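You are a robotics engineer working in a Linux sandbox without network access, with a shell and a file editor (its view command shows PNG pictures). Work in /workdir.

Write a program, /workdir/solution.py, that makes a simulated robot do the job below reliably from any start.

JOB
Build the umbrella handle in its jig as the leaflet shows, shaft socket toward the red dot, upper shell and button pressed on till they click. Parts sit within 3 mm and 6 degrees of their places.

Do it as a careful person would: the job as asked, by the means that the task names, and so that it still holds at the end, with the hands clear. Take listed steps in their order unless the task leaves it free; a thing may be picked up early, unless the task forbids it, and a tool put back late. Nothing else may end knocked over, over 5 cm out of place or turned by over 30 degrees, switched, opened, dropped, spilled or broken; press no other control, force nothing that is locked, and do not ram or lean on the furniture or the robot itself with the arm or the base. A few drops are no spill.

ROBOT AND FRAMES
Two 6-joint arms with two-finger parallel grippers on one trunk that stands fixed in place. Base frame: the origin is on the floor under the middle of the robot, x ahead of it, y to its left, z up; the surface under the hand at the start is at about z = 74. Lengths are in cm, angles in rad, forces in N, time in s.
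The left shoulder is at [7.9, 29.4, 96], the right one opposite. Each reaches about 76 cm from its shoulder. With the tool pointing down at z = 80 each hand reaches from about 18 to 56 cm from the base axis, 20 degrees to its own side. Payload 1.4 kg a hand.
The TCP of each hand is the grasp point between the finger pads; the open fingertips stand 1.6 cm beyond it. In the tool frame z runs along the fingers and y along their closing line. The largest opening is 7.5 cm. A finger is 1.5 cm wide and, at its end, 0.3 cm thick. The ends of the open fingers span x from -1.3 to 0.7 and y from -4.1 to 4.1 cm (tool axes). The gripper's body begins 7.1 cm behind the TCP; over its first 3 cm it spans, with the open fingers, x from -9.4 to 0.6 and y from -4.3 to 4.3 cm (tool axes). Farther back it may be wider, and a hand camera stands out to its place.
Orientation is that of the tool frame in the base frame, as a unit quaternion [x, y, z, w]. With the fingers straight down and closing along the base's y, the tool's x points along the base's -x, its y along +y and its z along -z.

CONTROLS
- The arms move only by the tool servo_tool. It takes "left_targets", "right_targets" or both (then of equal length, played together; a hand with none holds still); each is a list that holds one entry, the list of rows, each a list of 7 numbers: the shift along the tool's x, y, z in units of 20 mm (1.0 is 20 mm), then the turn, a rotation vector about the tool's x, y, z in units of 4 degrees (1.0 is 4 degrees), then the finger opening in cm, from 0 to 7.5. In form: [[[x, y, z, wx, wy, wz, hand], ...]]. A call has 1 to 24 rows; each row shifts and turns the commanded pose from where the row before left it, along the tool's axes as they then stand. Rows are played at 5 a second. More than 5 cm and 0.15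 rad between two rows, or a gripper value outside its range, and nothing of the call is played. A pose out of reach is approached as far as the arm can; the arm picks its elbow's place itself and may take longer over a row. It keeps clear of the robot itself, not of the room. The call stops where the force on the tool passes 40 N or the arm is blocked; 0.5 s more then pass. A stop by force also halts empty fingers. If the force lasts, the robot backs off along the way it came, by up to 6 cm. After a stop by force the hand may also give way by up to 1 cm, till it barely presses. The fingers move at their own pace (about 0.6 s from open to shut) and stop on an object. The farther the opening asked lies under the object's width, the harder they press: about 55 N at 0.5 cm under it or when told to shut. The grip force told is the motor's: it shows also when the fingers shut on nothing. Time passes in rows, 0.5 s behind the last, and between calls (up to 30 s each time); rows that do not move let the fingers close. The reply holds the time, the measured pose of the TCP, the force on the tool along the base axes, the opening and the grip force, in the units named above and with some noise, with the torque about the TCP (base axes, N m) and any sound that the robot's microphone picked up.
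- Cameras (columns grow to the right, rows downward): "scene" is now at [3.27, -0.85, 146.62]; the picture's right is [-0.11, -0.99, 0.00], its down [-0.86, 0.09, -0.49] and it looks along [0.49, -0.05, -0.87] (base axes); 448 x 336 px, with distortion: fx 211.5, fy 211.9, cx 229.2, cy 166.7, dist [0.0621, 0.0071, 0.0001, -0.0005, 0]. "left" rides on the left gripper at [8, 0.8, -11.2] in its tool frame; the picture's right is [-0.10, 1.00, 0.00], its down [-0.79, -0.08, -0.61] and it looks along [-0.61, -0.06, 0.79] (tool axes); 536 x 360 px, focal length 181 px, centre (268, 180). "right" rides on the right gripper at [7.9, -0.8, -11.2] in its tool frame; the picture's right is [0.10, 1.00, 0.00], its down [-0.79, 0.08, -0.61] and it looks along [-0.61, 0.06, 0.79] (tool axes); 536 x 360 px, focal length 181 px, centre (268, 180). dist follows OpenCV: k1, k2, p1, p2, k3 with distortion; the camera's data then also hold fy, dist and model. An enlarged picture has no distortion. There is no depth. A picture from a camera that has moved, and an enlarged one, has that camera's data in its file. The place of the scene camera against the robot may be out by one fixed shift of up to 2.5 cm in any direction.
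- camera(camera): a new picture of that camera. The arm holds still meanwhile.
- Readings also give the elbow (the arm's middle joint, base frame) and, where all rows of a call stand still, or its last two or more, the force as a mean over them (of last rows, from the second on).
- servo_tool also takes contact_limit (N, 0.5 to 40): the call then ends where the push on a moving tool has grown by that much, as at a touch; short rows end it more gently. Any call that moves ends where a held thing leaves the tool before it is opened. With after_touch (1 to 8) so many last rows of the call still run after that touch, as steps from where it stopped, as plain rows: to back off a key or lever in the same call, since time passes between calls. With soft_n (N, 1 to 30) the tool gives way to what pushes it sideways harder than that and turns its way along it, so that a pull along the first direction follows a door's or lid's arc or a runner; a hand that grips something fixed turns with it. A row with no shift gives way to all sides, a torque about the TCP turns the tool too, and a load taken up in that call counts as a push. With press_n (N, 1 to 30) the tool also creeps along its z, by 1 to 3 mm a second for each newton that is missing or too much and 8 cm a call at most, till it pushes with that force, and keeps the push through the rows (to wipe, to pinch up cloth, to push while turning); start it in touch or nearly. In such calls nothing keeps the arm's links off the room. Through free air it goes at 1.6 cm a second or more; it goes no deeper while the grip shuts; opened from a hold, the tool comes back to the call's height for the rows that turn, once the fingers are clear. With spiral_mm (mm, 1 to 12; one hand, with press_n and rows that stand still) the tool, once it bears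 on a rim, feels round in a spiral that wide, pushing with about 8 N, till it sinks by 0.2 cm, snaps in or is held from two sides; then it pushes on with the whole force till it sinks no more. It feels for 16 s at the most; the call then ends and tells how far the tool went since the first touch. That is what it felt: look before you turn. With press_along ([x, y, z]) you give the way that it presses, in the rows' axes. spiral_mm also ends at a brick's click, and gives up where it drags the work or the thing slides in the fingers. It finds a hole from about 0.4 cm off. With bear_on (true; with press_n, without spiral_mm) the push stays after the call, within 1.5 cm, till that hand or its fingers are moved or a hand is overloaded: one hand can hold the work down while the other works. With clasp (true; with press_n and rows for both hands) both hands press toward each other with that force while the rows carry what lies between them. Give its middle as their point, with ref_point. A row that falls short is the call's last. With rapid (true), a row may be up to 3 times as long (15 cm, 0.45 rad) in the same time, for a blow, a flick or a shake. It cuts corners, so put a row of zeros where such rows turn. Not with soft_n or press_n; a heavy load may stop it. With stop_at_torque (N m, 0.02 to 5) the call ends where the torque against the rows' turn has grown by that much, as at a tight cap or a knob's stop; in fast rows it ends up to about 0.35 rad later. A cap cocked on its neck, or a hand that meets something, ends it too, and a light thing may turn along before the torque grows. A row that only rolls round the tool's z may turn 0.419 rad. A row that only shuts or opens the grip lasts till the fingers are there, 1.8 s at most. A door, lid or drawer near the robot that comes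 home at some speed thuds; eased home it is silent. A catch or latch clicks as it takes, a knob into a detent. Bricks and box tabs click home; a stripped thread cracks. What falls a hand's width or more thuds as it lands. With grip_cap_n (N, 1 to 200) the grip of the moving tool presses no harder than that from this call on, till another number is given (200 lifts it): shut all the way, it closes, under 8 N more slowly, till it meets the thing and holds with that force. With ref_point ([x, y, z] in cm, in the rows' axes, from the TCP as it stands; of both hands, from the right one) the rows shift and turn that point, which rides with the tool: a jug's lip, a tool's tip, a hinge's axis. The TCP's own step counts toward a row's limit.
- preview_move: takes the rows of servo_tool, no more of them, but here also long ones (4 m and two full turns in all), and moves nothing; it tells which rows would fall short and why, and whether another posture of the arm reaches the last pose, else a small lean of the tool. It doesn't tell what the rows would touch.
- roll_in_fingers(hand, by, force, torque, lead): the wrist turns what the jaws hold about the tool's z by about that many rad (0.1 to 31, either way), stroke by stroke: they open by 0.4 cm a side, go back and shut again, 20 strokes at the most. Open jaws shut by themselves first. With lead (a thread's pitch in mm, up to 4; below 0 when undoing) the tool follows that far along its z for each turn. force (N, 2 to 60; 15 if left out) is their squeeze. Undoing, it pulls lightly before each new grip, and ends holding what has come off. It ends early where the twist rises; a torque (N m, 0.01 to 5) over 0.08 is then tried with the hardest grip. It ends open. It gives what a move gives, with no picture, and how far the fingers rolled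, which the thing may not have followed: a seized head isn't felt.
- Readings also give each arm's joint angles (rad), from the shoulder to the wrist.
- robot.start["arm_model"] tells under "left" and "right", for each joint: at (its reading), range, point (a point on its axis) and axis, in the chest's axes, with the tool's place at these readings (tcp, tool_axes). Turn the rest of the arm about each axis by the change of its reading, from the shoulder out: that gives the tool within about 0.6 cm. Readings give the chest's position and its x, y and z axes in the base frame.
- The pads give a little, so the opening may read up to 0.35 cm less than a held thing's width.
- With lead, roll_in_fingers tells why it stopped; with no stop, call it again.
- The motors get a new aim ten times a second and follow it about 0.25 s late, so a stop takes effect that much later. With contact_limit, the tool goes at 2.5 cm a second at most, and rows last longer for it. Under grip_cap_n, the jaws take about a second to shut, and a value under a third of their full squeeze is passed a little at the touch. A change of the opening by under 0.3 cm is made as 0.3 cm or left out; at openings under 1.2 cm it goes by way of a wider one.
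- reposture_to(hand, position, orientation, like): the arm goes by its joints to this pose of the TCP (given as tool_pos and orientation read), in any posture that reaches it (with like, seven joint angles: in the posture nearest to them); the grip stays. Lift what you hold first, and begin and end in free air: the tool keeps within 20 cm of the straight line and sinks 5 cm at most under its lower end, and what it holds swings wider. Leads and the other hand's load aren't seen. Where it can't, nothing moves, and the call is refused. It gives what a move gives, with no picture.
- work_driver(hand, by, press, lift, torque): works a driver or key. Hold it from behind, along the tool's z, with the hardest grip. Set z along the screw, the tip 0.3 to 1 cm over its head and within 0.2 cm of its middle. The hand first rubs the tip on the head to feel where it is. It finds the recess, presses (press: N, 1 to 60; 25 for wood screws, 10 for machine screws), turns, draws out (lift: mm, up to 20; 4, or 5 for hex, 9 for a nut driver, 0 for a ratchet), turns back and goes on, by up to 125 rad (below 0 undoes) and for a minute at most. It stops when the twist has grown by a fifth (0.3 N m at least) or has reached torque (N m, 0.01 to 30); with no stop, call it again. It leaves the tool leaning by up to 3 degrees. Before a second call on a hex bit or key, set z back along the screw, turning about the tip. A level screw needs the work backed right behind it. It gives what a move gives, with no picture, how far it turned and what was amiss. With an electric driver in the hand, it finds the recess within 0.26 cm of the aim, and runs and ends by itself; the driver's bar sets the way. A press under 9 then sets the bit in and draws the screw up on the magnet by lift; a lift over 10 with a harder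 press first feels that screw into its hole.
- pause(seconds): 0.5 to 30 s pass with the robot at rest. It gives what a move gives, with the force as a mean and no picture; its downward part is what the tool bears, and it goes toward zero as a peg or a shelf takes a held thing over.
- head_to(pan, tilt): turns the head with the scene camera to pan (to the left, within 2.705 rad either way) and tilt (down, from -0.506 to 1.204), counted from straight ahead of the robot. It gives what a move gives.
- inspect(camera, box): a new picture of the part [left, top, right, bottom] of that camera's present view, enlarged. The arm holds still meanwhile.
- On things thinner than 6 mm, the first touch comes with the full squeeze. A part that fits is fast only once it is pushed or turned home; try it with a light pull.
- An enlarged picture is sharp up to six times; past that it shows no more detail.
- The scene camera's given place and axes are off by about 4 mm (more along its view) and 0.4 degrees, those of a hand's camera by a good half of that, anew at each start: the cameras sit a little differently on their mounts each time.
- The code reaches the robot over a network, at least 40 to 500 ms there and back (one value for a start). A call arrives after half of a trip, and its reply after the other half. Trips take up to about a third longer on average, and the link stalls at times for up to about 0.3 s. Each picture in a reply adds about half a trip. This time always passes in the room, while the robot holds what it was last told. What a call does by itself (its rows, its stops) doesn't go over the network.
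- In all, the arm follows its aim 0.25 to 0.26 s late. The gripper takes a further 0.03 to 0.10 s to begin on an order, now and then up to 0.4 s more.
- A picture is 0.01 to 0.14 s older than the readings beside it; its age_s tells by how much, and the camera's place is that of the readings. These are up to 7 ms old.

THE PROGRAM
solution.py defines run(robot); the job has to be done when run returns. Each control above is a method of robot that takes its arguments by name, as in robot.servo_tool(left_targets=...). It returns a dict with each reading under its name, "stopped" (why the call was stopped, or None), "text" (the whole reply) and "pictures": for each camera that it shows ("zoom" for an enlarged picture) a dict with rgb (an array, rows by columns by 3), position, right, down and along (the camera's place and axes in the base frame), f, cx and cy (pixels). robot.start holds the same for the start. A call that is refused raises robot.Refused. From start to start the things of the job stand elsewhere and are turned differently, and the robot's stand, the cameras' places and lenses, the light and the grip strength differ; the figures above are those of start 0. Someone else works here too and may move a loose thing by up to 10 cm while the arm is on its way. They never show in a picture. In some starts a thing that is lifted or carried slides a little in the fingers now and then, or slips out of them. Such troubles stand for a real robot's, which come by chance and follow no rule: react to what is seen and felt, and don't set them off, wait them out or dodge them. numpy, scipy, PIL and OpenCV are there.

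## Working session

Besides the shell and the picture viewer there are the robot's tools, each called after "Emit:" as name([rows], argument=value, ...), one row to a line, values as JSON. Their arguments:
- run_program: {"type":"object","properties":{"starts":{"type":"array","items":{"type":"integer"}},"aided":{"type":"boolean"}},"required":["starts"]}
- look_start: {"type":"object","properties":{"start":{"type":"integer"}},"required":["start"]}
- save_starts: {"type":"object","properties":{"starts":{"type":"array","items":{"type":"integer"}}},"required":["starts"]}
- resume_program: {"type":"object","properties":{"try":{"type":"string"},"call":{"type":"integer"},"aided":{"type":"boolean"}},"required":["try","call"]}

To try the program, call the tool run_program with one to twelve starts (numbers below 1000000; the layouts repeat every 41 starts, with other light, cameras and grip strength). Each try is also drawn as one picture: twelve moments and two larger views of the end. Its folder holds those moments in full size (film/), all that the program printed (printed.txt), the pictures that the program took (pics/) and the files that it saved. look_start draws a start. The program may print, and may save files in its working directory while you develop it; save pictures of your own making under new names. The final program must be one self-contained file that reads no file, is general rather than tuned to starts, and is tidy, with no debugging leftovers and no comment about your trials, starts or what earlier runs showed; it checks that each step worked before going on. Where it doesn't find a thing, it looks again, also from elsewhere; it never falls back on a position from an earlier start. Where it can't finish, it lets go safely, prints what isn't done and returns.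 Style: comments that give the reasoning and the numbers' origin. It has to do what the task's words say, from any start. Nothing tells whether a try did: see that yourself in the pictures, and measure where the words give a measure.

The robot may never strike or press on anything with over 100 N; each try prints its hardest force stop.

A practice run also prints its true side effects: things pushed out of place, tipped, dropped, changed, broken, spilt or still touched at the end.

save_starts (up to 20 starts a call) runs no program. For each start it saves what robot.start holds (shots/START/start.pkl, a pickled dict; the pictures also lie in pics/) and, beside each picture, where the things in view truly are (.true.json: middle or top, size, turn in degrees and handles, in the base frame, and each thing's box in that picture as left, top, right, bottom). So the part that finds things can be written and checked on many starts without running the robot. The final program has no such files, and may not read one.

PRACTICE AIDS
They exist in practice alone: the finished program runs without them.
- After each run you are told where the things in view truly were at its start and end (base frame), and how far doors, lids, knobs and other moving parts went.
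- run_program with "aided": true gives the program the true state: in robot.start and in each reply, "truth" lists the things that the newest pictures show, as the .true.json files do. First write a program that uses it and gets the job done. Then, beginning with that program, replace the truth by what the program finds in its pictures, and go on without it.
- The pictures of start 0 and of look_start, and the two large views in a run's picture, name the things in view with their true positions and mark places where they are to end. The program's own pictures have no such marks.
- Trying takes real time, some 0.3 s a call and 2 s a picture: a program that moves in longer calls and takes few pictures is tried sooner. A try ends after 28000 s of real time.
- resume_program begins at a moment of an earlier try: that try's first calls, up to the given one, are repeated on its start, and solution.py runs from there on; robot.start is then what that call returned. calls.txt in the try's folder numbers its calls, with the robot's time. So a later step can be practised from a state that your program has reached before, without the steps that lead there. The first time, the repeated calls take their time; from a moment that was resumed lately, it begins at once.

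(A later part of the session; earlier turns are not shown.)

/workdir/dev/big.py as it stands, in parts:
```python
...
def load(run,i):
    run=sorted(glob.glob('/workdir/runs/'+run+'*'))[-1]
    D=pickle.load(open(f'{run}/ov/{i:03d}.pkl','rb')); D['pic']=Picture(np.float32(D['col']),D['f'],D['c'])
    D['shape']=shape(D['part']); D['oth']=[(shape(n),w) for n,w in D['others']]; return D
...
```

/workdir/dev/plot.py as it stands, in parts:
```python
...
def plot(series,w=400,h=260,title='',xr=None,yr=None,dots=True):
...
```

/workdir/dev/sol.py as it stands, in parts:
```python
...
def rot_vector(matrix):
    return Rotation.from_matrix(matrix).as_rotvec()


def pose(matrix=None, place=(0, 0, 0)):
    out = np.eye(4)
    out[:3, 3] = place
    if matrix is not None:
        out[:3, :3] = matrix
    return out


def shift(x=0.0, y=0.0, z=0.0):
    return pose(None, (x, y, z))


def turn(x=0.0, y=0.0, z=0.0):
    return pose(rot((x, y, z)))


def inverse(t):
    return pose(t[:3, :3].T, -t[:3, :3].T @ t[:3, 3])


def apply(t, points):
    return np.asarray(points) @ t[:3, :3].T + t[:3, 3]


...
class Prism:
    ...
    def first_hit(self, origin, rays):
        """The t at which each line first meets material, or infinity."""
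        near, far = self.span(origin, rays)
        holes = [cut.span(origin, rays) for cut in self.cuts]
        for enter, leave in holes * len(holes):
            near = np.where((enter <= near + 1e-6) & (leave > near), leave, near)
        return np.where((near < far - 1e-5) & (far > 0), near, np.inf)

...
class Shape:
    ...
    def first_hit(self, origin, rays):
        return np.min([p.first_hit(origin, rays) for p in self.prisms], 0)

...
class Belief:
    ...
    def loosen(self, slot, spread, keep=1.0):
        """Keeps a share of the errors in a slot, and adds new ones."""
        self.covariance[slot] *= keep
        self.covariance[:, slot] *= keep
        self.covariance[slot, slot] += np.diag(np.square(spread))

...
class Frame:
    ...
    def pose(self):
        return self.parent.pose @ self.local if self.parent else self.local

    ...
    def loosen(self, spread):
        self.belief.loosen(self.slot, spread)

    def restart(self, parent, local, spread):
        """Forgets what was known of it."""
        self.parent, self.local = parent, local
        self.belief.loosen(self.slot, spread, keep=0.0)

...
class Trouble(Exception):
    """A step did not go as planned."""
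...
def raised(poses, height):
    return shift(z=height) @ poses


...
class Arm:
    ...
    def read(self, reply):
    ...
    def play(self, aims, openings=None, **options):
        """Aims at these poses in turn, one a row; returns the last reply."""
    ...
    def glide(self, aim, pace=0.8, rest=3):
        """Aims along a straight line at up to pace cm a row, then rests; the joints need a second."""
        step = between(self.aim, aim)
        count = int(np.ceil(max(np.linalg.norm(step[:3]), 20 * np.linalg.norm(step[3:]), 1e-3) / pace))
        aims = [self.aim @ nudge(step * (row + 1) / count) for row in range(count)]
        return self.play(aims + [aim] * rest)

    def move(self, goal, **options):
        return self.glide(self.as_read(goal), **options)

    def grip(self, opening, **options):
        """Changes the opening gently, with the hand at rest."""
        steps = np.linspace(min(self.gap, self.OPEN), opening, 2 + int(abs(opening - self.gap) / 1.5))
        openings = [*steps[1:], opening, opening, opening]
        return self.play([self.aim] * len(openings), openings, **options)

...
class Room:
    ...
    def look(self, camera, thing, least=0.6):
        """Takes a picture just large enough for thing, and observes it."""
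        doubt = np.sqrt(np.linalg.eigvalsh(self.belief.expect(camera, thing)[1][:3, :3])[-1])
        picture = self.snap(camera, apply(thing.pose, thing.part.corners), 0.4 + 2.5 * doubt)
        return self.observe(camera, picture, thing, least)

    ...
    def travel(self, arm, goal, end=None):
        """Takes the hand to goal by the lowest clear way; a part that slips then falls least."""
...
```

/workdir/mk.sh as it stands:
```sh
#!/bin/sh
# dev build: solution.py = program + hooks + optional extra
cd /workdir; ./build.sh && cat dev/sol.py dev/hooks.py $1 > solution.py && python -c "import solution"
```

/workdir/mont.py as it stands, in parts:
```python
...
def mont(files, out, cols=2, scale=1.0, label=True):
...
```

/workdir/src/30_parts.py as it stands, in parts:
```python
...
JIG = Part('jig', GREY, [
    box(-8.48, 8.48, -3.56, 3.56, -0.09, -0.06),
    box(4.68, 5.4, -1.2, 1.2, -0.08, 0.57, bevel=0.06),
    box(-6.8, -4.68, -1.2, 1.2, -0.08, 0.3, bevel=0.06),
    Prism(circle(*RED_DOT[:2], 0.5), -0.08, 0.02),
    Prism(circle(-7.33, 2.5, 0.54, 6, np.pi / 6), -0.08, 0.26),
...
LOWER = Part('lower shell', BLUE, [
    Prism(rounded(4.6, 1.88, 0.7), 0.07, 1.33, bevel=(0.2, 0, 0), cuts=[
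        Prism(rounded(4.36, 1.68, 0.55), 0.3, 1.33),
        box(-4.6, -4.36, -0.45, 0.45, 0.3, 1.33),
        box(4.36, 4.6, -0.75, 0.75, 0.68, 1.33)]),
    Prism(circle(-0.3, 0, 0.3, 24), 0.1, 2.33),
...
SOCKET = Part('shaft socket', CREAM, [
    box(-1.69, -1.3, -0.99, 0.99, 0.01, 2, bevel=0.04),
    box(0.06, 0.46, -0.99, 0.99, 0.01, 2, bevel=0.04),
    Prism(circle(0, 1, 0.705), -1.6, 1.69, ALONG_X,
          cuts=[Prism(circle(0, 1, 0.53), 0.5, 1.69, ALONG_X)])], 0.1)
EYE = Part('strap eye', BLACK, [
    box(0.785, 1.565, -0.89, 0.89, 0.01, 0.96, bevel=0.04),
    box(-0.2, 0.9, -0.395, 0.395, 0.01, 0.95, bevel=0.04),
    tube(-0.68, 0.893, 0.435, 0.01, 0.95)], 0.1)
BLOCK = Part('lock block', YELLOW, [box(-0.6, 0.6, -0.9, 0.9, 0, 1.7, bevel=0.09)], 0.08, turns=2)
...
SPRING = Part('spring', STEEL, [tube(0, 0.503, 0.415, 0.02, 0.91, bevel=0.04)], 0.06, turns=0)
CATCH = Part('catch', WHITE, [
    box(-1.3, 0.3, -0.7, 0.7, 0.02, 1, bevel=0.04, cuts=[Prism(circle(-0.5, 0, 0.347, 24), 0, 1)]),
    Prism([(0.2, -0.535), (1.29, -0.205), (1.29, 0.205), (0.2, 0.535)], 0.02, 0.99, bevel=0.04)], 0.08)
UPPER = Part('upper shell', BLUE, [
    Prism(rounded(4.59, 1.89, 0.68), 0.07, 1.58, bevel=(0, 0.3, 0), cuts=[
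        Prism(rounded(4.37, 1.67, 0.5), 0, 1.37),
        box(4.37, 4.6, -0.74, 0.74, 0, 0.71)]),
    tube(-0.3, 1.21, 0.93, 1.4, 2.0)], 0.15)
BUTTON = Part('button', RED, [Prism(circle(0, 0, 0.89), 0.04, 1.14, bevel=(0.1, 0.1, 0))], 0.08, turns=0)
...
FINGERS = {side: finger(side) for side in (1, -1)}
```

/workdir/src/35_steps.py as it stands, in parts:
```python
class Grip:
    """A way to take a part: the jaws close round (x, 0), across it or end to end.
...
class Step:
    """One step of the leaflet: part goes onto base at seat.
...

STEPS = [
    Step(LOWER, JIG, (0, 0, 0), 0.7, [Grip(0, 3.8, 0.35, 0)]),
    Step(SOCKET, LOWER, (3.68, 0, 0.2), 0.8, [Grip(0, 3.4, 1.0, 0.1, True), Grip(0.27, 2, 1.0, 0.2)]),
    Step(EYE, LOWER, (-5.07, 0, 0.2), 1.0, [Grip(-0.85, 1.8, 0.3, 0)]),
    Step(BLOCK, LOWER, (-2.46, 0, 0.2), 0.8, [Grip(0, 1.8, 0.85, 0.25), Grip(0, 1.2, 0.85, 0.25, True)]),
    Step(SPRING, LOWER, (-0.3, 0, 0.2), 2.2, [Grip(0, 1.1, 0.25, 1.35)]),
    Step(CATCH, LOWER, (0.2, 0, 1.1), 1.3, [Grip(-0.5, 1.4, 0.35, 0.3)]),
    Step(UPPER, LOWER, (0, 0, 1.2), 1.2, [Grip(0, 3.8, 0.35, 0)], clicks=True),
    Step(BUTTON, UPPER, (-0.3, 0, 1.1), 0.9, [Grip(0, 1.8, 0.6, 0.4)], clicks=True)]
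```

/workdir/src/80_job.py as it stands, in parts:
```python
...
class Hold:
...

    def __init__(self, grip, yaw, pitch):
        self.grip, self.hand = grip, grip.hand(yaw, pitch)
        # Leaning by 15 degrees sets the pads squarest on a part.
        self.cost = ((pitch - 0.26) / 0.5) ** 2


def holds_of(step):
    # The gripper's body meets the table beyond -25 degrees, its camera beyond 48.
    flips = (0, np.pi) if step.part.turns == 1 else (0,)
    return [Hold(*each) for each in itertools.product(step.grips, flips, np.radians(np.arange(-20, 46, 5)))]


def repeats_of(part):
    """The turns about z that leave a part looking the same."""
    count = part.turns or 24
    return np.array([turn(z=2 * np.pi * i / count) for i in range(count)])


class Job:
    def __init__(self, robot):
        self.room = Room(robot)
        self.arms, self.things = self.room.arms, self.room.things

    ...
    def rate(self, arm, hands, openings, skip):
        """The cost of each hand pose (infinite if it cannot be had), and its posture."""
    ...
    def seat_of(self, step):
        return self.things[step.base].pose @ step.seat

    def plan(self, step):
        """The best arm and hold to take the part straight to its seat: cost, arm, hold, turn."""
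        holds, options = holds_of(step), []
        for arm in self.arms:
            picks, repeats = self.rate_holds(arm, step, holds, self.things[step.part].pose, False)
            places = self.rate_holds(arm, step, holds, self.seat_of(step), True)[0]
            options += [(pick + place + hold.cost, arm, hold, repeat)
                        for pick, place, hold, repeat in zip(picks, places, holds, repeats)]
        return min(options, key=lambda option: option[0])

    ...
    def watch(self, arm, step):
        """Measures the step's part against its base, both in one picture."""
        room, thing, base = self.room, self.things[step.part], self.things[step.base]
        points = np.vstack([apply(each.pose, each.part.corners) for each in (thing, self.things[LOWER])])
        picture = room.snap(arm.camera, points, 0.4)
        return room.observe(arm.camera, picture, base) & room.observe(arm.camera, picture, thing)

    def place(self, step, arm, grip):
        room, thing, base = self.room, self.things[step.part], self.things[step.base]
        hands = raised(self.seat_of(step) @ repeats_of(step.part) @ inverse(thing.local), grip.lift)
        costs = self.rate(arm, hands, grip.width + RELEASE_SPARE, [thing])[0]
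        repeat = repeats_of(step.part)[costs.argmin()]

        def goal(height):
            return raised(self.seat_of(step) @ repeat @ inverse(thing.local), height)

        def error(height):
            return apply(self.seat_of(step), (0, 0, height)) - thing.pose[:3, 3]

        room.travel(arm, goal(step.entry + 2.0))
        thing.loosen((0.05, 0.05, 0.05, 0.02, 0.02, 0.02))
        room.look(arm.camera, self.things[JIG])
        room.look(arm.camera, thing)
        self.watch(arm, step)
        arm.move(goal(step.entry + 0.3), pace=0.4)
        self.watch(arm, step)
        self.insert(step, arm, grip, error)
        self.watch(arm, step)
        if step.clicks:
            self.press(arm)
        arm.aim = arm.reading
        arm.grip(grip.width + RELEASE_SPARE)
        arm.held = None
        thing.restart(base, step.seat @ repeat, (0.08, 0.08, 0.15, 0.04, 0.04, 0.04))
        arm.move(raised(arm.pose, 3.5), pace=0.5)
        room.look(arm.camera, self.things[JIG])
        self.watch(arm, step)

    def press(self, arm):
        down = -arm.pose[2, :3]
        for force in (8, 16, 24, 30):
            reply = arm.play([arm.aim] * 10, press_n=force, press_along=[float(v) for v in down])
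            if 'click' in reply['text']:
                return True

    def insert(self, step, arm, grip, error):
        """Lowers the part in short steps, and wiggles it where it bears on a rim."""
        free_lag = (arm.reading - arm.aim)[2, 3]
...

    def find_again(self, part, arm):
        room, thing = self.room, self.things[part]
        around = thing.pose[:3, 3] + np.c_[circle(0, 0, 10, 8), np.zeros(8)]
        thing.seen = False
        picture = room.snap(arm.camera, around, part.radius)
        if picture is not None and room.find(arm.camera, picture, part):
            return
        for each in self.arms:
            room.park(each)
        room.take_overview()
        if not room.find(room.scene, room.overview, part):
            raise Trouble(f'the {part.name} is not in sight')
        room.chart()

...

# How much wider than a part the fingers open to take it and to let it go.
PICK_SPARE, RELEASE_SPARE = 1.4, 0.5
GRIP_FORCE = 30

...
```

```bash
cd /workdir/dev; cat > hy.py <<'P'
from t import *
from plot import plot
ims=[]
for s in (6,0):
    L=pickle.load(open(f'/workdir/runs/020_start{s}/hys.pkl','rb'))
    Q=np.array([l[0] for l in L])*1e3; A=np.array([l[1] for l in L])*1e3; R=np.array([l[2] for l in L])*1e3
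    for k in (slice(0,70),slice(70,140)):
        q,a,r=Q[k],A[k],R[k]
        print(s,'read-ik sd',(r-a).std(0),'mean',(r-a).mean(0))
        out=[]
        for j in range(6):
            best=None
            for h in np.arange(0,12,.25):
                y=np.zeros(70); y[0]=q[0,j]
                for i in range(1,70): y[i]=np.clip(y[i-1],q[i,j]-h,q[i,j]+h)
                e=(r[:,j]-y)[8:]
                if best is None or e.std()<best[0]: best=(e.std(),h,e.mean(),(r-q)[8:,j].std())
            out.append('j%d rms %.1f h %.1f bias %.1f (raw %.1f)'%(j,*best))
        print('  ','; '.join(out))
        if s==6 and k.start==0:
            for j in range(6): ims.append(plot([q[:,j]-q[0,j],r[:,j]-q[0,j]],500,220,f'j{j}'))
os.system('rm -f /workdir/tmp/a.png'); mont(ims,'/workdir/tmp/a.png',2)
P
cat plot.py | head -20; python hy.py
```

```text
import numpy as np,cv2
def plot(series,w=400,h=260,title='',xr=None,yr=None,dots=True):
    im=np.full((h,w,3),255,np.uint8); X=np.concatenate([s[0] for s in series]); Y=np.concatenate([s[1] for s in series])
    x0,x1=xr or (X.min(),X.max()); y0,y1=yr or (Y.min(),Y.max()); cols=[(200,0,0),(0,0,220),(0,150,0),(0,140,255),(160,0,160),(0,0,0),(150,150,0),(120,120,120)]
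    P=lambda x,y:(int(25+(x-x0)/(x1-x0+1e-12)*(w-30)),int(h-15-(y-y0)/(y1-y0+1e-12)*(h-30)))
    cv2.line(im,P(x0,0),P(x1,0),(200,200,200)); 
    for k,(x,y) in enumerate(series):
        pts=[P(a,b) for a,b in zip(x,y)]; cv2.polylines(im,[np.int32(pts)],False,cols[k%8],1,cv2.LINE_AA)
        if dots:
            for p in pts: cv2.circle(im,p,1,cols[k%8],-1)
    for t,p in ((f'{y1:.3g}',(0,22)),(f'{y0:.3g}',(0,h-15)),(f'{x0:.3g}',(25,h-3)),(f'{x1:.3g}',(w-35,h-3)),(title,(60,11))): cv2.putText(im,t,p,0,0.38,(0,0,0),1)
    return im
6 read-ik sd [0.701 1.103 1.829 1.591 1.09  1.029] mean [-0.245  0.271 -1.049  0.72  -0.386 -0.026]
   j0 rms 4.7 h 10.8 bias -0.2 (raw 5.3); j1 rms 2.1 h 6.8 bias 0.4 (raw 5.7); j2 rms 3.8 h 8.5 bias 5.5 (raw 6.9); j3 rms 3.6 h 2.5 bias -0.2 (raw 3.9); j4 rms 2.8 h 6.2 bias -3.4 (raw 5.8); j5 rms 2.4 h 3.5 bias 1.0 (raw 3.4)Traceback (most recent call last):
  File "/workdir/dev/hy.py", line 21, in <module>
    for j in range(6): ims.append(plot([q[:,j]-q[0,j],r[:,j]-q[0,j]],500,220,f'j{j}'))
                                  ~~~~^^^^^^^^^^^^^^^^^^^^^^^^^^^^^^^^^^^^^^^^^^^^^^^
  File "/workdir/dev/plot.py", line 3, in plot
    im=np.full((h,w,3),255,np.uint8); X=np.concatenate([s[0] for s in series]); Y=np.concatenate([s[1] for s in series])
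                                        ~~~~~~~~~~~~~~^^^^^^^^^^^^^^^^^^^^^^^^
ValueError: zero-dimensional arrays cannot be concatenated
```

```bash
cd /workdir/dev; sed -i 's/plot(\[q\[:,j\]-q\[0,j\],r\[:,j\]-q\[0,j\]\]/plot([(np.arange(70),q[:,j]-q[0,j]),(np.arange(70),a[:,j]-q[0,j]),(np.arange(70),r[:,j]-q[0,j])]/; s/e=(r\[:,j\]-y)/e=(a[:,j]-y)/' hy.py; python hy.py
```

```text
6 read-ik sd [0.701 1.103 1.829 1.591 1.09  1.029] mean [-0.245  0.271 -1.049  0.72  -0.386 -0.026]
   j0 rms 4.7 h 10.5 bias 0.1 (raw 5.3); j1 rms 2.4 h 6.8 bias 0.1 (raw 5.7); j2 rms 4.2 h 8.5 bias 6.6 (raw 6.9); j3 rms 3.9 h 2.5 bias -1.0 (raw 3.9); j4 rms 3.1 h 6.0 bias -2.9 (raw 5.8); j5 rms 2.5 h 3.5 bias 0.9 (raw 3.4)
6 read-ik sd [0.887 1.039 1.259 1.101 1.136 1.127] mean [ 0.243  0.141 -0.822  0.481  0.037  0.457]
   j0 rms 1.7 h 2.5 bias -9.9 (raw 2.3); j1 rms 2.2 h 5.0 bias 5.7 (raw 4.5); j2 rms 2.6 h 0.5 bias 7.4 (raw 2.6); j3 rms 3.1 h 3.5 bias -1.4 (raw 3.7); j4 rms 1.8 h 2.2 bias -0.6 (raw 2.3); j5 rms 2.0 h 2.2 bias -6.7 (raw 2.9)
0 read-ik sd [0.68  1.259 2.093 1.634 1.219 0.867] mean [ 0.099 -0.079  0.75  -0.727  0.259  0.443]
   j0 rms 1.3 h 2.8 bias 1.4 (raw 1.8); j1 rms 3.2 h 4.8 bias -0.7 (raw 5.4); j2 rms 4.3 h 0.5 bias 3.5 (raw 3.9); j3 rms 4.0 h 1.8 bias -1.7 (raw 3.9); j4 rms 2.4 h 6.2 bias 1.4 (raw 4.8); j5 rms 1.9 h 3.2 bias 2.1 (raw 3.2)
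0 read-ik sd [0.804 0.855 1.242 1.156 0.99  0.849] mean [-0.179 -0.503  1.478 -0.819  0.035  0.385]
   j0 rms 1.6 h 2.5 bias 0.6 (raw 2.4); j1 rms 2.0 h 5.0 bias -4.1 (raw 4.7); j2 rms 2.5 h 0.8 bias 7.1 (raw 2.8); j3 rms 2.6 h 1.2 bias -5.1 (raw 2.7); j4 rms 2.1 h 3.5 bias 0.8 (raw 3.0); j5 rms 2.2 h 3.0 bias 0.4 (raw 3.3)
```

View /workdir/tmp/a.png

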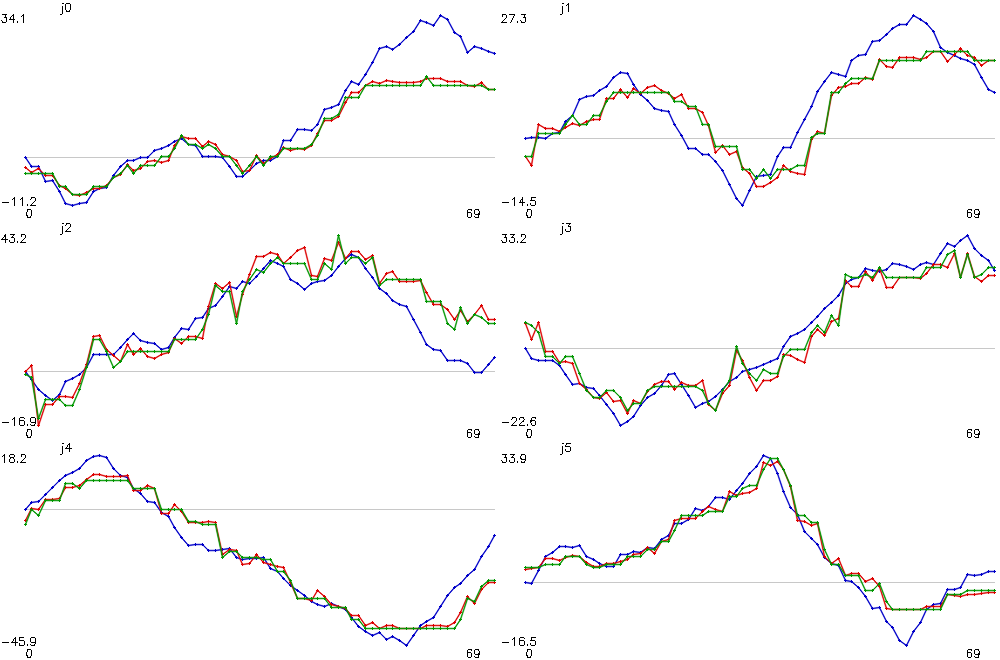

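```bash
cd /workdir; cat dev/mock.py; python - <<'P'
s=open('src/35_steps.py').read()
s=s[:s.index("STEPS = [")]+'''STEPS = [
    Step(LOWER, JIG, (0, 0, 0), 0.75, [Grip(0, 3.8, 0.4, 0)]),
    Step(SOCKET, LOWER, (3.75, 0, 0.3), 0.8, [Grip(0, 3.4, 1.0, 0.1, True), Grip(0.26, 2, 1.0, 0.2)]),
    Step(EYE, LOWER, (-5.03, 0, 0.3), 1.05, [Grip(-0.8, 1.8, 0.3, 0)]),
    Step(BLOCK, LOWER, (-2.46, 0, 0.3), 0.8, [Grip(0, 1.8, 0.85, 0.25), Grip(0, 1.2, 0.85, 0.25, True)]),
    Step(SPRING, LOWER, (-0.3, 0, 0.3), 2.05, [Grip(0, 1.05, 0.25, 1.3)]),
    Step(CATCH, LOWER, (0.2, 0, 1.2), 1.15, [Grip(-0.5, 1.4, 0.35, 0.3)]),
    Step(UPPER, LOWER, (0, 0, 1.26), 1.1, [Grip(0, 3.8, 0.4, 0)], clicks=True),
    Step(BUTTON, UPPER, (-0.3, 0, 0.95), 1.05, [Grip(0, 1.8, 0.6, 0.55)], clicks=True)]
'''
open('src/35_steps.py','w').write(s)
s=open('src/80_job.py').read()
a=s.index("    def place(self"); b=s.index("    def find_again")
s=s[:a]+'''    def place(self, step, arm, grip):
        room, thing, base = self.room, self.things[step.part], self.things[step.base]
        hands = raised(self.seat_of(step) @ repeats_of(step.part) @ inverse(thing.local), grip.lift)
        costs = self.rate(arm, hands, grip.width + RELEASE_SPARE, [thing])[0]
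        repeat = repeats_of(step.part)[costs.argmin()]

        def goal(height, aside=(0, 0)):
            return self.seat_of(step) @ shift(*aside, height) @ repeat @ inverse(thing.local)

        room.travel(arm, goal(step.entry + 2.0))
        thing.loosen((0.05, 0.05, 0.05, 0.02, 0.02, 0.02))
        room.look(arm.camera, self.things[JIG])
        room.look(arm.camera, thing)
        self.watch(arm, step)
        for aside in PECKS:
            arm.move(goal(step.entry + 0.5, aside), pace=0.4)
            self.watch(arm, step)
            if self.lower(arm, goal(grip.lift, aside), step.entry - grip.lift):
                break
            thing.loosen((0.02, 0.02, 0.02, 0.02, 0.02, 0.02))
            self.watch(arm, step)
            arm.move(goal(step.entry + 1.5))
            self.watch(arm, step)
        else:
            raise Trouble(f'the {step.part.name} does not go in')
        self.watch(arm, step)
        if step.clicks:
            self.press(arm)
        arm.aim = arm.reading
        arm.grip(grip.width + RELEASE_SPARE)
        arm.held = None
        thing.restart(base, step.seat @ repeat, (0.08, 0.08, 0.15, 0.04, 0.04, 0.04))
        arm.move(raised(arm.pose, 3.5), pace=0.5)
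        room.look(arm.camera, self.things[JIG])
        self.watch(arm, step)

    def press(self, arm):
        down = -arm.pose[2, :3]
        for force in (8, 16, 24, 30):
            reply = arm.play([arm.aim] * 10, press_n=force, press_along=[float(v) for v in down])
            if 'click' in reply['text']:
                return True

    def lower(self, arm, goal, entry):
        """Lowers the hand onto goal in short steps; false if something holds it up.

        From entry cm over goal on, the part may touch what it has to pass.
        """
        lags, waits = [(arm.reading - arm.aim)[2, 3]], 0
        for _ in range(40):
            miss, twist = (goal - arm.pose)[:3, 3], rot_vector(arm.pose[:3, :3].T @ goal[:3, :3])
            above, lag = -miss[2] - entry, (arm.reading - arm.aim)[:3, 3]
            if miss[2] > -0.08:
                return True
            if above > 0.05:
                lags.append(lag[2])
            # Each millimetre of lag beyond that in free air is a push of 0.65 N.
            elif lag[2] > max(lags) + (0.35 if above > -0.35 else 0.7):
                return miss[2] > -0.25
            aside = 0.7 * miss[:2]
            # Against a wall the aim would run away, and the part would bind.
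            aside[(np.abs(lag[:2]) > 0.5) & (aside * lag[:2] < 0)] = 0
            waiting = 0 < above < 0.3 and np.linalg.norm(miss[:2]) > 0.05 and waits < 8
            waits += waiting
            down = 0.0 if waiting else min(0.22 if above > -0.35 else 0.3, 0.05 - miss[2])
            arm.glide(shift(*aside, -down) @ arm.aim @ turn(*0.4 * twist * (above > 0)), rest=2)
        return False

'''+s[b:]
s=s.replace("GRIP_FORCE = 30","GRIP_FORCE = 40\n# Where to aim, from the seat, when a part comes to rest on a rim: about the play apart.\nPECKS = [(0, 0), (0, 0), (0.08, 0), (-0.08, 0), (0, 0.08), (0, -0.08), (0.12, 0.12), (-0.12, -0.12),\n         (0.12, -0.12), (-0.12, 0.12)]")
s=s.replace('''    def __init__(self, grip, yaw, pitch):
        self.grip, self.hand = grip, grip.hand(yaw, pitch)
        # Leaning by 15 degrees sets the pads squarest on a part.
        self.cost = ((pitch - 0.26) / 0.5) ** 2
''','''    def __init__(self, grip, yaw, pitch):
        self.grip, self.hand = grip, grip.hand(yaw, pitch)
        # Leaning by 15 degrees sets the pads squarest on a part.
        self.cost = ((pitch - 0.26) / 0.5) ** 2


def hidden_share(step, hold):
    """The share of the lower shell that the fingers hide from their camera at the seat."""
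    hand = step.seat @ hold.hand
    points = apply(inverse(hand), LOWER.point[::20])
    hits = [shape.first_hit(HAND_CAMERA - (0, side * hold.grip.width / 2, 0), points - HAND_CAMERA)
            for side, shape in FINGERS.items()]
    return np.mean(np.min(hits, 0) < 1)
''')
s=s.replace("options += [(pick + place + hold.cost, arm","options += [(pick + place + hold.cost + 6 * hidden_share(step, hold), arm")
s=s.replace("# How much wider","HAND_CAMERA = np.array([8, 0, -11.2])\n# How much wider")
open('src/80_job.py','w').write(s)
P
./mk.sh; cd dev; python - <<'P'
from t import *
for st in STEPS: print(st.part.name,[round(hidden_share(st,h),2) for h in holds_of(st)[1::4]])
P
```

```text
from t import *
import types
class Mock:
    """Offline stand-in: replays a recorded survey, with perfect arms."""
    def __init__(s,D): s.D=D; s.start=D['start']
def offline(f):
    D=pickle.load(open(f,'rb')); job=Job(Mock(D)); room=job.room
    room.overview,room.head.local,_=mosaic(D)
    assert room.find(room.scene,room.overview,JIG); room.find_leaflet()
    ok=[room.find(room.scene,room.overview,p) for p in (LOWER,UPPER,BUTTON,EYE,BLOCK,CATCH,SOCKET,SPRING)]
    room.chart(); return job,D,ok
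if __name__=='__main__':
  ims=[]
  for f in sorted(glob.glob('../runs/0[01][90]_*/log.pkl')):
    t0=time.time(); job,D,ok=offline(f); t1=time.time(); room=job.room; out=[]
    for st in STEPS:
        th=job.things[st.part]; c,arm,h,r=job.plan(st); out.append(f'{arm.side[0]}{c:.1f}@{np.degrees(np.arccos(-h.hand[2,2])):.0f}')
        th.restart(job.things[st.base],st.seat,np.zeros(6))
    print(f[17:-8],all(ok),round(job.things[JIG].pose[2,3],2),room.scene.local[:3,3],*out,round(t1-t0),round(time.time()-t1))
    ims.append(np.uint8(np.dstack([np.clip(room.free*40,0,255),np.clip(room.free*40,0,255),255*(room.clutter==0)]))[::-1,::-1])
  mont(ims,'/workdir/tmp/a.png',4,0.45)
1657 lines
lower shell [np.float64(0.0), np.float64(0.0), np.float64(0.0), np.float64(0.0), np.float64(0.0), np.float64(0.0), np.float64(0.0)]
shaft socket [np.float64(0.03), np.float64(0.01), np.float64(0.01), np.float64(0.01), np.float64(0.03), np.float64(0.03), np.float64(0.01), np.float64(0.1), np.float64(0.08), np.float64(0.02), np.float64(0.0), np.float64(0.39), np.float64(0.32), np.float64(0.25)]
strap eye [np.float64(0.52), np.float64(0.45), np.float64(0.44), np.float64(0.32), np.float64(0.0), np.float64(0.0), np.float64(0.0)]
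lock block [np.float64(0.37), np.float64(0.3), np.float64(0.26), np.float64(0.16), np.float64(0.13), np.float64(0.06), np.float64(0.01)]
spring [np.float64(0.39), np.float64(0.36), np.float64(0.31), np.float64(0.23)]
catch [np.float64(0.36), np.float64(0.31), np.float64(0.26), np.float64(0.14), np.float64(0.29), np.float64(0.22), np.float64(0.13)]
upper shell [np.float64(0.0), np.float64(0.0), np.float64(0.0), np.float64(0.0), np.float64(0.0), np.float64(0.0), np.float64(0.0)]
button [np.float64(0.29), np.float64(0.25), np.float64(0.21), np.float64(0.1)]
```

Emit:
run_program(starts=[6,0], aided=true)

```text
start 6: the program ran to its end; ended at 332 s after 178 calls; force stops 0; side effects: uh lock is still touched; picture: runs/021_start6/film.png
truly, at the start (base frame, cm): blue lower shell middle [48.2, 19.2, 75.2], turned -168.0 degrees; cream shaft socket middle [29.7, 23.6, 75.0], turned 55.0 degrees; white catch middle [21.6, -11.8, 74.5], turned 51.0 degrees; yellow lock block middle [34.0, 13.2, 74.8], turned -83.0 degrees; black strap eye middle [42.5, -8.7, 74.5], turned -35.0 degrees; blue upper shell middle [34.7, 4.6, 75.0], turned -76.0 degrees; red button middle [29.4, -5.2, 74.6], turned -159.0 degrees; blue parts box middle [28.0, -31.0, 76.0], turned -86.0 degrees; yellow parts box middle [38.0, -31.0, 76.0], turned -93.0 degrees; green parts box middle [48.0, -31.0, 76.0], turned -88.0 degrees; leaflet middle [65.6, 0.2, 87.3], turned -90.0 degrees
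truly, at the end (base frame, cm): blue lower shell middle [44.0, 6.5, 76.2], turned -90.0 degrees; cream shaft socket middle [43.9, 2.7, 76.4], turned -89.0 degrees; white catch middle [21.6, -11.8, 74.5], turned 51.0 degrees; yellow lock block middle [33.9, 13.3, 76.4], turned -83.0 degrees; black strap eye middle [43.9, 11.5, 75.9], turned -85.0 degrees; blue upper shell middle [34.7, 4.6, 75.0], turned -76.0 degrees; red button middle [29.4, -5.2, 74.6], turned -159.0 degrees; small brown carton left bottom flap middle [29.0, -51.5, 74.9], turned to 0.0 degrees (shut 90.0, open 0.0); small brown carton front bottom flap middle [28.6, -55.0, 74.2], turned to 0.0 degrees (shut 90.0, open 0.0); leaflet middle [65.6, 0.2, 87.3], turned -90.0 degrees; blue parts box middle [28.0, -31.0, 76.0], turned -86.0 degrees; small brown carton left wall middle [38.0, -51.5, 74.9], turned to 2.0 degrees (shut 90.0, open 0.0); small brown carton back bottom flap middle [28.6, -72.0, 75.2], turned to 0.0 degrees (shut 90.0, open 0.0); small brown carton middle [38.0, -55.0, 74.2], turned -90.0 degrees; small brown carton back wall middle [38.0, -72.0, 75.2], turned to 178.0 degrees (shut 90.0, open 0.0); yellow parts box middle [38.0, -31.0, 76.0], turned -93.0 degrees
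truly, parts that move: small brown carton left bottom flap turns from 90 (shut) to 0 (open) degrees: 0 at the start, 0 to 0 on the way, 0 at the end; small brown carton left wall turns from 90 (shut) to 0 (open) degrees: 2 at the start, 2 to 2 on the way, 2 at the end; small brown carton front bottom flap turns from 90 (shut) to 0 (open) degrees: 0 at the start, 0 to 0 on the way, 0 at the end; small brown carton left top flap turns from 90 (shut) to 0 (open) degrees: 0 at the start, 0 to 0 on the way, 0 at the end; small brown carton back bottom flap turns from 90 (shut) to 0 (open) degrees: 0 at the start, 0 to 0 on the way, 0 at the end; small brown carton back wall turns from 90 (shut) to 0 (open) degrees: 178 at the start, 178 to 178 on the way, 178 at the end; small brown carton front top flap turns from 90 (shut) to 0 (open) degrees: 0 at the start, 0 to 0 on the way, 0 at the end
EXC Trouble('the left arm does not reach there')
calls 178 clock 332 real 440 cpu 42

start 0: the program ran to its end; ended at 393 s after 226 calls; force stops 0; side effects: uh eye is still touched; picture: runs/021_start0/film.png
truly, at the start (base frame, cm): blue lower shell middle [39.1, 14.7, 75.2], turned -83.0 degrees; cream shaft socket middle [57.9, -17.4, 75.0], turned -81.0 degrees; steel spring middle [32.9, 13.7, 74.4], turned 82.0 degrees; white catch middle [40.3, 4.7, 74.5], turned 95.0 degrees; yellow lock block middle [41.3, -6.4, 74.8], turned -122.0 degrees; black strap eye middle [48.1, -6.3, 74.5], turned 150.0 degrees; blue upper shell middle [38.1, -15.7, 75.0], turned 112.0 degrees; red button middle [31.6, 1.4, 74.6], turned -105.0 degrees; small brown carton left bottom flap middle [39.0, -51.5, 74.9], turned to 0.0 degrees (shut 90.0, open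 0.0); blue parts box middle [38.0, -31.0, 76.0], turned -86.0 degrees; small brown carton front bottom flap middle [38.6, -55.0, 74.2], turned to 0.0 degrees (shut 90.0, open 0.0); small brown carton left wall middle [48.0, -51.5, 74.9], turned to 2.0 degrees (shut 90.0, open 0.0); yellow parts box middle [48.0, -31.0, 76.0], turned -93.0 degrees; small brown carton back bottom flap middle [38.6, -72.0, 75.2], turned to 0.0 degrees (shut 90.0, open 0.0); small brown carton left top flap middle [57.0, -51.5, 74.9], turned to 0.0 degrees (shut 90.0, open 0.0); small brown carton front top flap middle [57.4, -55.0, 74.2], turned to 0.0 degrees (shut 90.0, open 0.0)
truly, at the end (base frame, cm): blue lower shell middle [54.0, 6.5, 76.2], turned -90.0 degrees; cream shaft socket middle [54.0, 2.7, 76.4], turned -90.0 degrees; steel spring middle [32.9, 13.7, 74.4], turned 82.0 degrees; white catch middle [40.3, 4.7, 74.5], turned 95.0 degrees; yellow lock block middle [41.3, -6.4, 74.8], turned -122.0 degrees; black strap eye middle [47.8, -6.2, 75.5], turned 150.0 degrees; blue upper shell middle [38.1, -15.7, 75.0], turned 112.0 degrees; red button middle [31.6, 1.4, 74.6], turned -105.0 degrees; yellow parts box middle [48.0, -31.0, 76.0], turned -93.0 degrees; leaflet middle [70.9, 6.2, 87.3], turned -89.0 degrees; green parts box middle [58.0, -31.0, 76.0], turned -88.0 degrees; blue parts box middle [38.0, -31.0, 76.0], turned -86.0 degrees; small brown carton left bottom flap middle [39.0, -51.5, 74.9], turned to 0.0 degrees (shut 90.0, open 0.0); small brown carton front bottom flap middle [38.6, -55.0, 74.2], turned to 0.0 degrees (shut 90.0, open 0.0); small brown carton back bottom flap middle [38.6, -72.0, 75.2], turned to 0.0 degrees (shut 90.0, open 0.0);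 small brown carton left wall middle [48.0, -51.5, 74.9], turned to 2.0 degrees (shut 90.0, open 0.0)
truly, parts that move: small brown carton left bottom flap turns from 90 (shut) to 0 (open) degrees: 0 at the start, 0 to 0 on the way, 0 at the end; small brown carton front bottom flap turns from 90 (shut) to 0 (open) degrees: 0 at the start, 0 to 0 on the way, 0 at the end; small brown carton left wall turns from 90 (shut) to 0 (open) degrees: 2 at the start, 2 to 2 on the way, 2 at the end; small brown carton back bottom flap turns from 90 (shut) to 0 (open) degrees: 0 at the start, 0 to 0 on the way, 0 at the end; small brown carton left top flap turns from 90 (shut) to 0 (open) degrees: 0 at the start, 0 to 0 on the way, 0 at the end; small brown carton front top flap turns from 90 (shut) to 0 (open) degrees: 0 at the start, 0 to 0 on the way, 0 at the end; small brown carton back wall turns from 90 (shut) to 0 (open) degrees: 178 at the start, 178 to 178 on the way, 178 at the end
EXC Trouble('no clear way for the left arm')
calls 226 clock 392 real 512 cpu 46
```

```bash
cd /workdir; cat > lg.sh <<'P'
#!/bin/sh
# lg.sh RUN from-regex nlines [grep -v pattern]
d=$(ls -d /workdir/runs/$1* | tail -1)
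awk "/$2/,0" $d/log.txt | grep -v -E "${4:-XXXX}" | sed -E 's/dq \[[^]]*\]//; s/  */ /g; s/\[ /[/g; s/ \]/]/g; s/([0-9]\.[0-9][0-9])[0-9]/\1/g; s/0\./\./g; s/ share / sh /' | cut -c1-170 | head -${3:-60}
P
chmod +x lg.sh; ./lg.sh 021_start6 '>> place strap' 75; echo; ./lg.sh 021_start0 '>> install shaft' 100 'gl |#|watch'
```

```text
[143 28.0] >> place strap eye left
[143 28.0] >> travel left [44.8 12.8 8.2]
[146 291.0] #045 left jig ok sup .95 col .84 sh .61 chi .4 d 21 off [-.07 .02 .02] [-.1 -. .2] 
[147 291.0] #046 left strap eye ok sup .86 col .89 sh .74 chi .1 d 15 off [-.01 -.00 .00] [-. -. .1] 
[148 291.0] #047 left lower shell ok sup .68 col .70 sh .35 chi .5 d 21 off [-.01 -.00 -.00] [-. -. -.] 
[148 291.0] #048 left strap eye ok sup .85 col .89 sh .74 chi .1 d 15 off [-.00 . .00] [-. . .] 
[148 291.0] watch True rel [.07 -.21 3.04] [-.2 .3 .1]
[149 294.4] gl l [44.72 12.78 78.71] r-a [-.11 -.02 .04] F [.56, -.02, .45] gap 1.68 rel [. -.11 1.57] [-.1 .3 -.]
[150 294.4] #049 left lower shell ok sup .79 col .57 sh .28 chi .5 d 20 off [-.00 -.01 -.03] [-. .1 -.] 
[150 294.4] #050 left strap eye ok sup .91 col .93 sh .74 chi .3 d 15 off [.00 -.00 -.00] [-. -. -.1] 
[150 294.4] watch True rel [.00 -.10 1.59] [-.1 .1 -.]
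[150 294.4] >> lower left [44.8 12.8 77.1]
[151 296.1] gl l [44.7 12.78 78.44] r-a [-.2 -.03 -.03] F [-1.27, -.04, 1.39] gap 1.68 rel [.00 -.13 1.30] [-.2 .2 -.]
[152 297.3] gl l [44.7 12.8 78.4] r-a [-.29 -.01 -.07] F [-1.84, .38, .62] gap 1.68 rel [-.01 -.13 1.26] [-.3 .1 .]
[153 298.5] gl l [44.88 12.77 78.39] r-a [-.19 -.04 -.09] F [.62, -.45, .51] gap 1.68 rel [.02 .06 1.25] [.1 -.1 .1]
[154 299.7] gl l [44.88 12.78 78.39] r-a [-.15 -.04 -.09] F [-.02, -.12, .62] gap 1.68 rel [.01 .06 1.25] [.1 -.1 .1]
[155 30.9] gl l [44.83 12.81 78.34] r-a [-.16 -.01 -.13] F [.62, -.26, .22] gap 1.68 rel [-.01 .00 1.21] [-.1 -.1 .1]
[156 302.1] gl l [44.84 12.75 78.22] r-a [-.15 -.06 -.04] F [.17, -.26, .52] gap 1.68 rel [.04 .02 1.08] [.2 -.2 -.]
[157 303.3] gl l [44.87 12.8 78.01] r-a [-.11 -.03 -.03] F [-.99, .29, .55] gap 1.68 rel [-.00 .05 .87] [.2 -.2 -.]
[158 304.6] gl l [44.81 12.81 77.8] r-a [-.14 -.02 -.02] F [-.11, -.09, .61] gap 1.68 rel [-.01 -.01 .66] [.1 -.1 -.]
[159 305.8] gl l [44.79 12.83 77.49] r-a [-.17 .01 -.02] F [.42, -.26, .41] gap 1.68 rel [-.03 -.03 .36] [-. -.1 -.1]
[160 307.0] gl l [44.8 12.82 77.21] r-a [-.18 .02 -.] F [-.95, .32, .63] gap 1.68 rel [-.02 -.03 .07] [-.2 -.1 -.1]
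[160 307.0] << lower True
[161 307.0] #051 left lower shell ok sup .91 col .56 sh .29 chi .5 d 20 off [.00 -.01 -.03] [-.1 -.1 -.] 
[161 307.0] #052 left strap eye ok sup .90 col .81 sh .70 chi .3 d 15 off [.00 . -.00] [. -.1 -.] 
[161 307.0] watch True rel [-.02 -.02 .11] [-.1 -.1 -.1]
[163 311.7] gl l [44.55 12.93 79.85] r-a [-.22 .09 -.74] F [.05, -.2, -.9] gap 2.28 
[164 311.7] #053 left jig ok sup .92 col .82 sh .61 chi .6 d 21 off [.04 .03 .05] [. -.1 -.] 
[165 311.7] #054 left lower shell ok sup .67 col .75 sh .54 chi .8 d 21 off [-.01 -.00 .00] [. . -.] 
[165 311.7] #055 left strap eye ok sup .90 col .85 sh .79 chi 6.1 d 17 off [.03 -.11 -.01] [-.8 .4 4.3] 
[165 311.7] watch True rel [.03 -.11 -.01] [-.8 .4 4.3]
[165 311.7] CHECKPOINT 3 165
[165 311.7] >> install lock block
[165 311.7] >> plan lock block
[165 311.7] >> pick lock block left w1.2 pitch 20 [. . .]
[165 311.7] >> travel left [34.5 13.5 8.4]
[169 321.1] #056 left lock block ok sup .95 col .99 sh 1.00 chi 1.7 d 17 off [.07 -.20 -.08] [.1 -.1 -1.5] 
[170 323.4] gl l [34.77 13.54 77.72] r-a [.1 -.02 .02] F [-.07, -.32, .79] gap 2.58 
[171 323.4] #057 left lock block ok sup .97 col .99 sh 1.00 chi 1.6 d 16 off [.09 -.04 -.02] [.1 -. .2] 
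[172 325.7] gl l [34.67 13.54 76.54] r-a [-.01 -.05 .03] F [.18, -.2, .84] gap 2.58 
[173 325.7] #058 left lock block ok sup .89 col .94 sh 1.00 chi 1.1 d 15 off [-.02 -.00 -.02] [.1 . .] 
[174 327.4] gl l [34.69 13.62 76.34] r-a [-.02 -.02 -.02] F [-.21, -.22, .97] gap 2.58 
[175 327.4] #059 left lock block ok sup .88 col .94 sh 1.00 chi 1.5 d 15 off [.02 -.01 -.01] [-. -. .1] 
[176 329.6] servo_tool left {'grip_cap_n': 40} [] pos [33.76, 13.74, 75.92] F [-.26, -.17, .3] gap 1.11 37.9
[177 331.6] gl l [34.47 13.68 77.78] r-a [-.15 .09 -.47] F [.05, .01, -.97] gap 1.11 
[178 331.6] #060 left lock block ok sup 1.00 col .88 sh .68 chi 3.0 d 15 off [-.00 .02 .05] [-1.2 .1 -.2] 
[178 331.6] >> place lock block left
[178 331.6] >> travel left [45.1 9.2 8.4]
[178 331.6] << TROUBLE in travel the left arm does not reach there
[178 331.6] << TROUBLE in place the left arm does not reach there
[178 331.6] << TROUBLE in install the left arm does not reach there
[178 331.6] Traceback (most recent call last):
 File "solution.py", line 1787, in run
 try: globals().get('_custom', _run)(_S['proxy'])
 ~~~~~~~~~~~~~~~~~~~~~~~~~~~~~~^^^^^^^^^^^^^
 File "solution.py", line 1657, in run
 job.install(step)
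 ~~~~~~~~~~~^^^^^^
 File "solution.py", line 1781, in _inst
 _checkpoint(self, STEPS.index(step)); return _install(self, step)
 ~~~~~~~~^^^^^^^^^^^^
 File "solution.py", line 1730, in g
 try: r = f(*a, **k)
 ~^^^^^^^^^
 File "solution.py", line 1641, in install
 self.place(step, arm, hold.grip)
 ~~~~~~~~~~^^^^^^^^^^^^^^^^^^^^^^
 File "solution.py", line 1730, in g
 try: r = f(*a, **k)
 ~^^^^^^^^^
 File "solution.py", line 1555, in place
 room.travel(arm, goal(step.entry + 2.0))
 ~~~~~~~~~~~^^^^^^^^^^^^^^^^^^^^^^^^^^^^^
 File "solution.py", line 1730, in g
 try: r = f(*a, **k)

[122 229.0] >> install shaft socket
[122 229.0] >> plan shaft socket
[122 229.0] >> travel left [14.3 51.4 101.]
[125 242.1] >> pick shaft socket right w3.4 pitch 35 [. . .]
[125 242.1] >> travel right [56.6 -17.6 8.6]
[137 264.6] servo_tool right {'grip_cap_n': 40} [] pos [57.61, -17.25, 77.36] F [-1.46, -.18, .65] gap 3.34 33.4
[139 266.9] >> place shaft socket right
[139 266.9] >> travel right [52.8 2.7 8.8]
[146 279.0] >> lower right [52.9 2.8 78.1]
[155 29.4] << lower False
[160 295.2] >> lower right [52.9 2.8 78.1]
[172 31.4] << lower False
[177 314.9] >> lower right [52.8 2.7 78.1]
[184 323.8] << lower False
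[189 328.6] >> lower right [52.9 2.8 78.1]
[199 341.1] << lower True
[204 346.1] CHECKPOINT 2 204
[204 346.1] >> install strap eye
[204 346.1] >> plan strap eye
[204 346.1] >> travel right [14.3 -51.4 101.]
[207 36.2] >> pick strap eye left w1.8 pitch 20 [. . .]
[207 36.2] >> travel left [47.7 -6.6 8.]
[224 39.7] servo_tool left {'grip_cap_n': 40} [] pos [48.08, -7.38, 76.29] F [.65, -.39, .23] gap 1.69 32.9
[226 392.5] >> place strap eye left
[226 392.5] >> travel left [53.3 11.7 8.2]
[226 392.5] << TROUBLE in travel no clear way for the left arm
[226 392.5] << TROUBLE in place no clear way for the left arm
[226 392.5] << TROUBLE in install no clear way for the left arm
[226 392.5] Traceback (most recent call last):
 File "solution.py", line 1787, in run
 try: globals().get('_custom', _run)(_S['proxy'])
 ~~~~~~~~~~~~~~~~~~~~~~~~~~~~~~^^^^^^^^^^^^^
 File "solution.py", line 1657, in run
 job.install(step)
 ~~~~~~~~~~~^^^^^^
 File "solution.py", line 1781, in _inst
 _checkpoint(self, STEPS.index(step)); return _install(self, step)
 ~~~~~~~~^^^^^^^^^^^^
 File "solution.py", line 1730, in g
 try: r = f(*a, **k)
 ~^^^^^^^^^
 File "solution.py", line 1641, in install
 self.place(step, arm, hold.grip)
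 ~~~~~~~~~~^^^^^^^^^^^^^^^^^^^^^^
 File "solution.py", line 1730, in g
 try: r = f(*a, **k)
 ~^^^^^^^^^
 File "solution.py", line 1555, in place
 room.travel(arm, goal(step.entry + 2.0))
 ~~~~~~~~~~~^^^^^^^^^^^^^^^^^^^^^^^^^^^^^
 File "solution.py", line 1730, in g
 try: r = f(*a, **k)
 ~^^^^^^^^^
 File "solution.py", line 1351, in travel
 raise Trouble(f'no clear way for the {arm.side} arm')
<run_path>.Trouble: no clear way for the left arm
```

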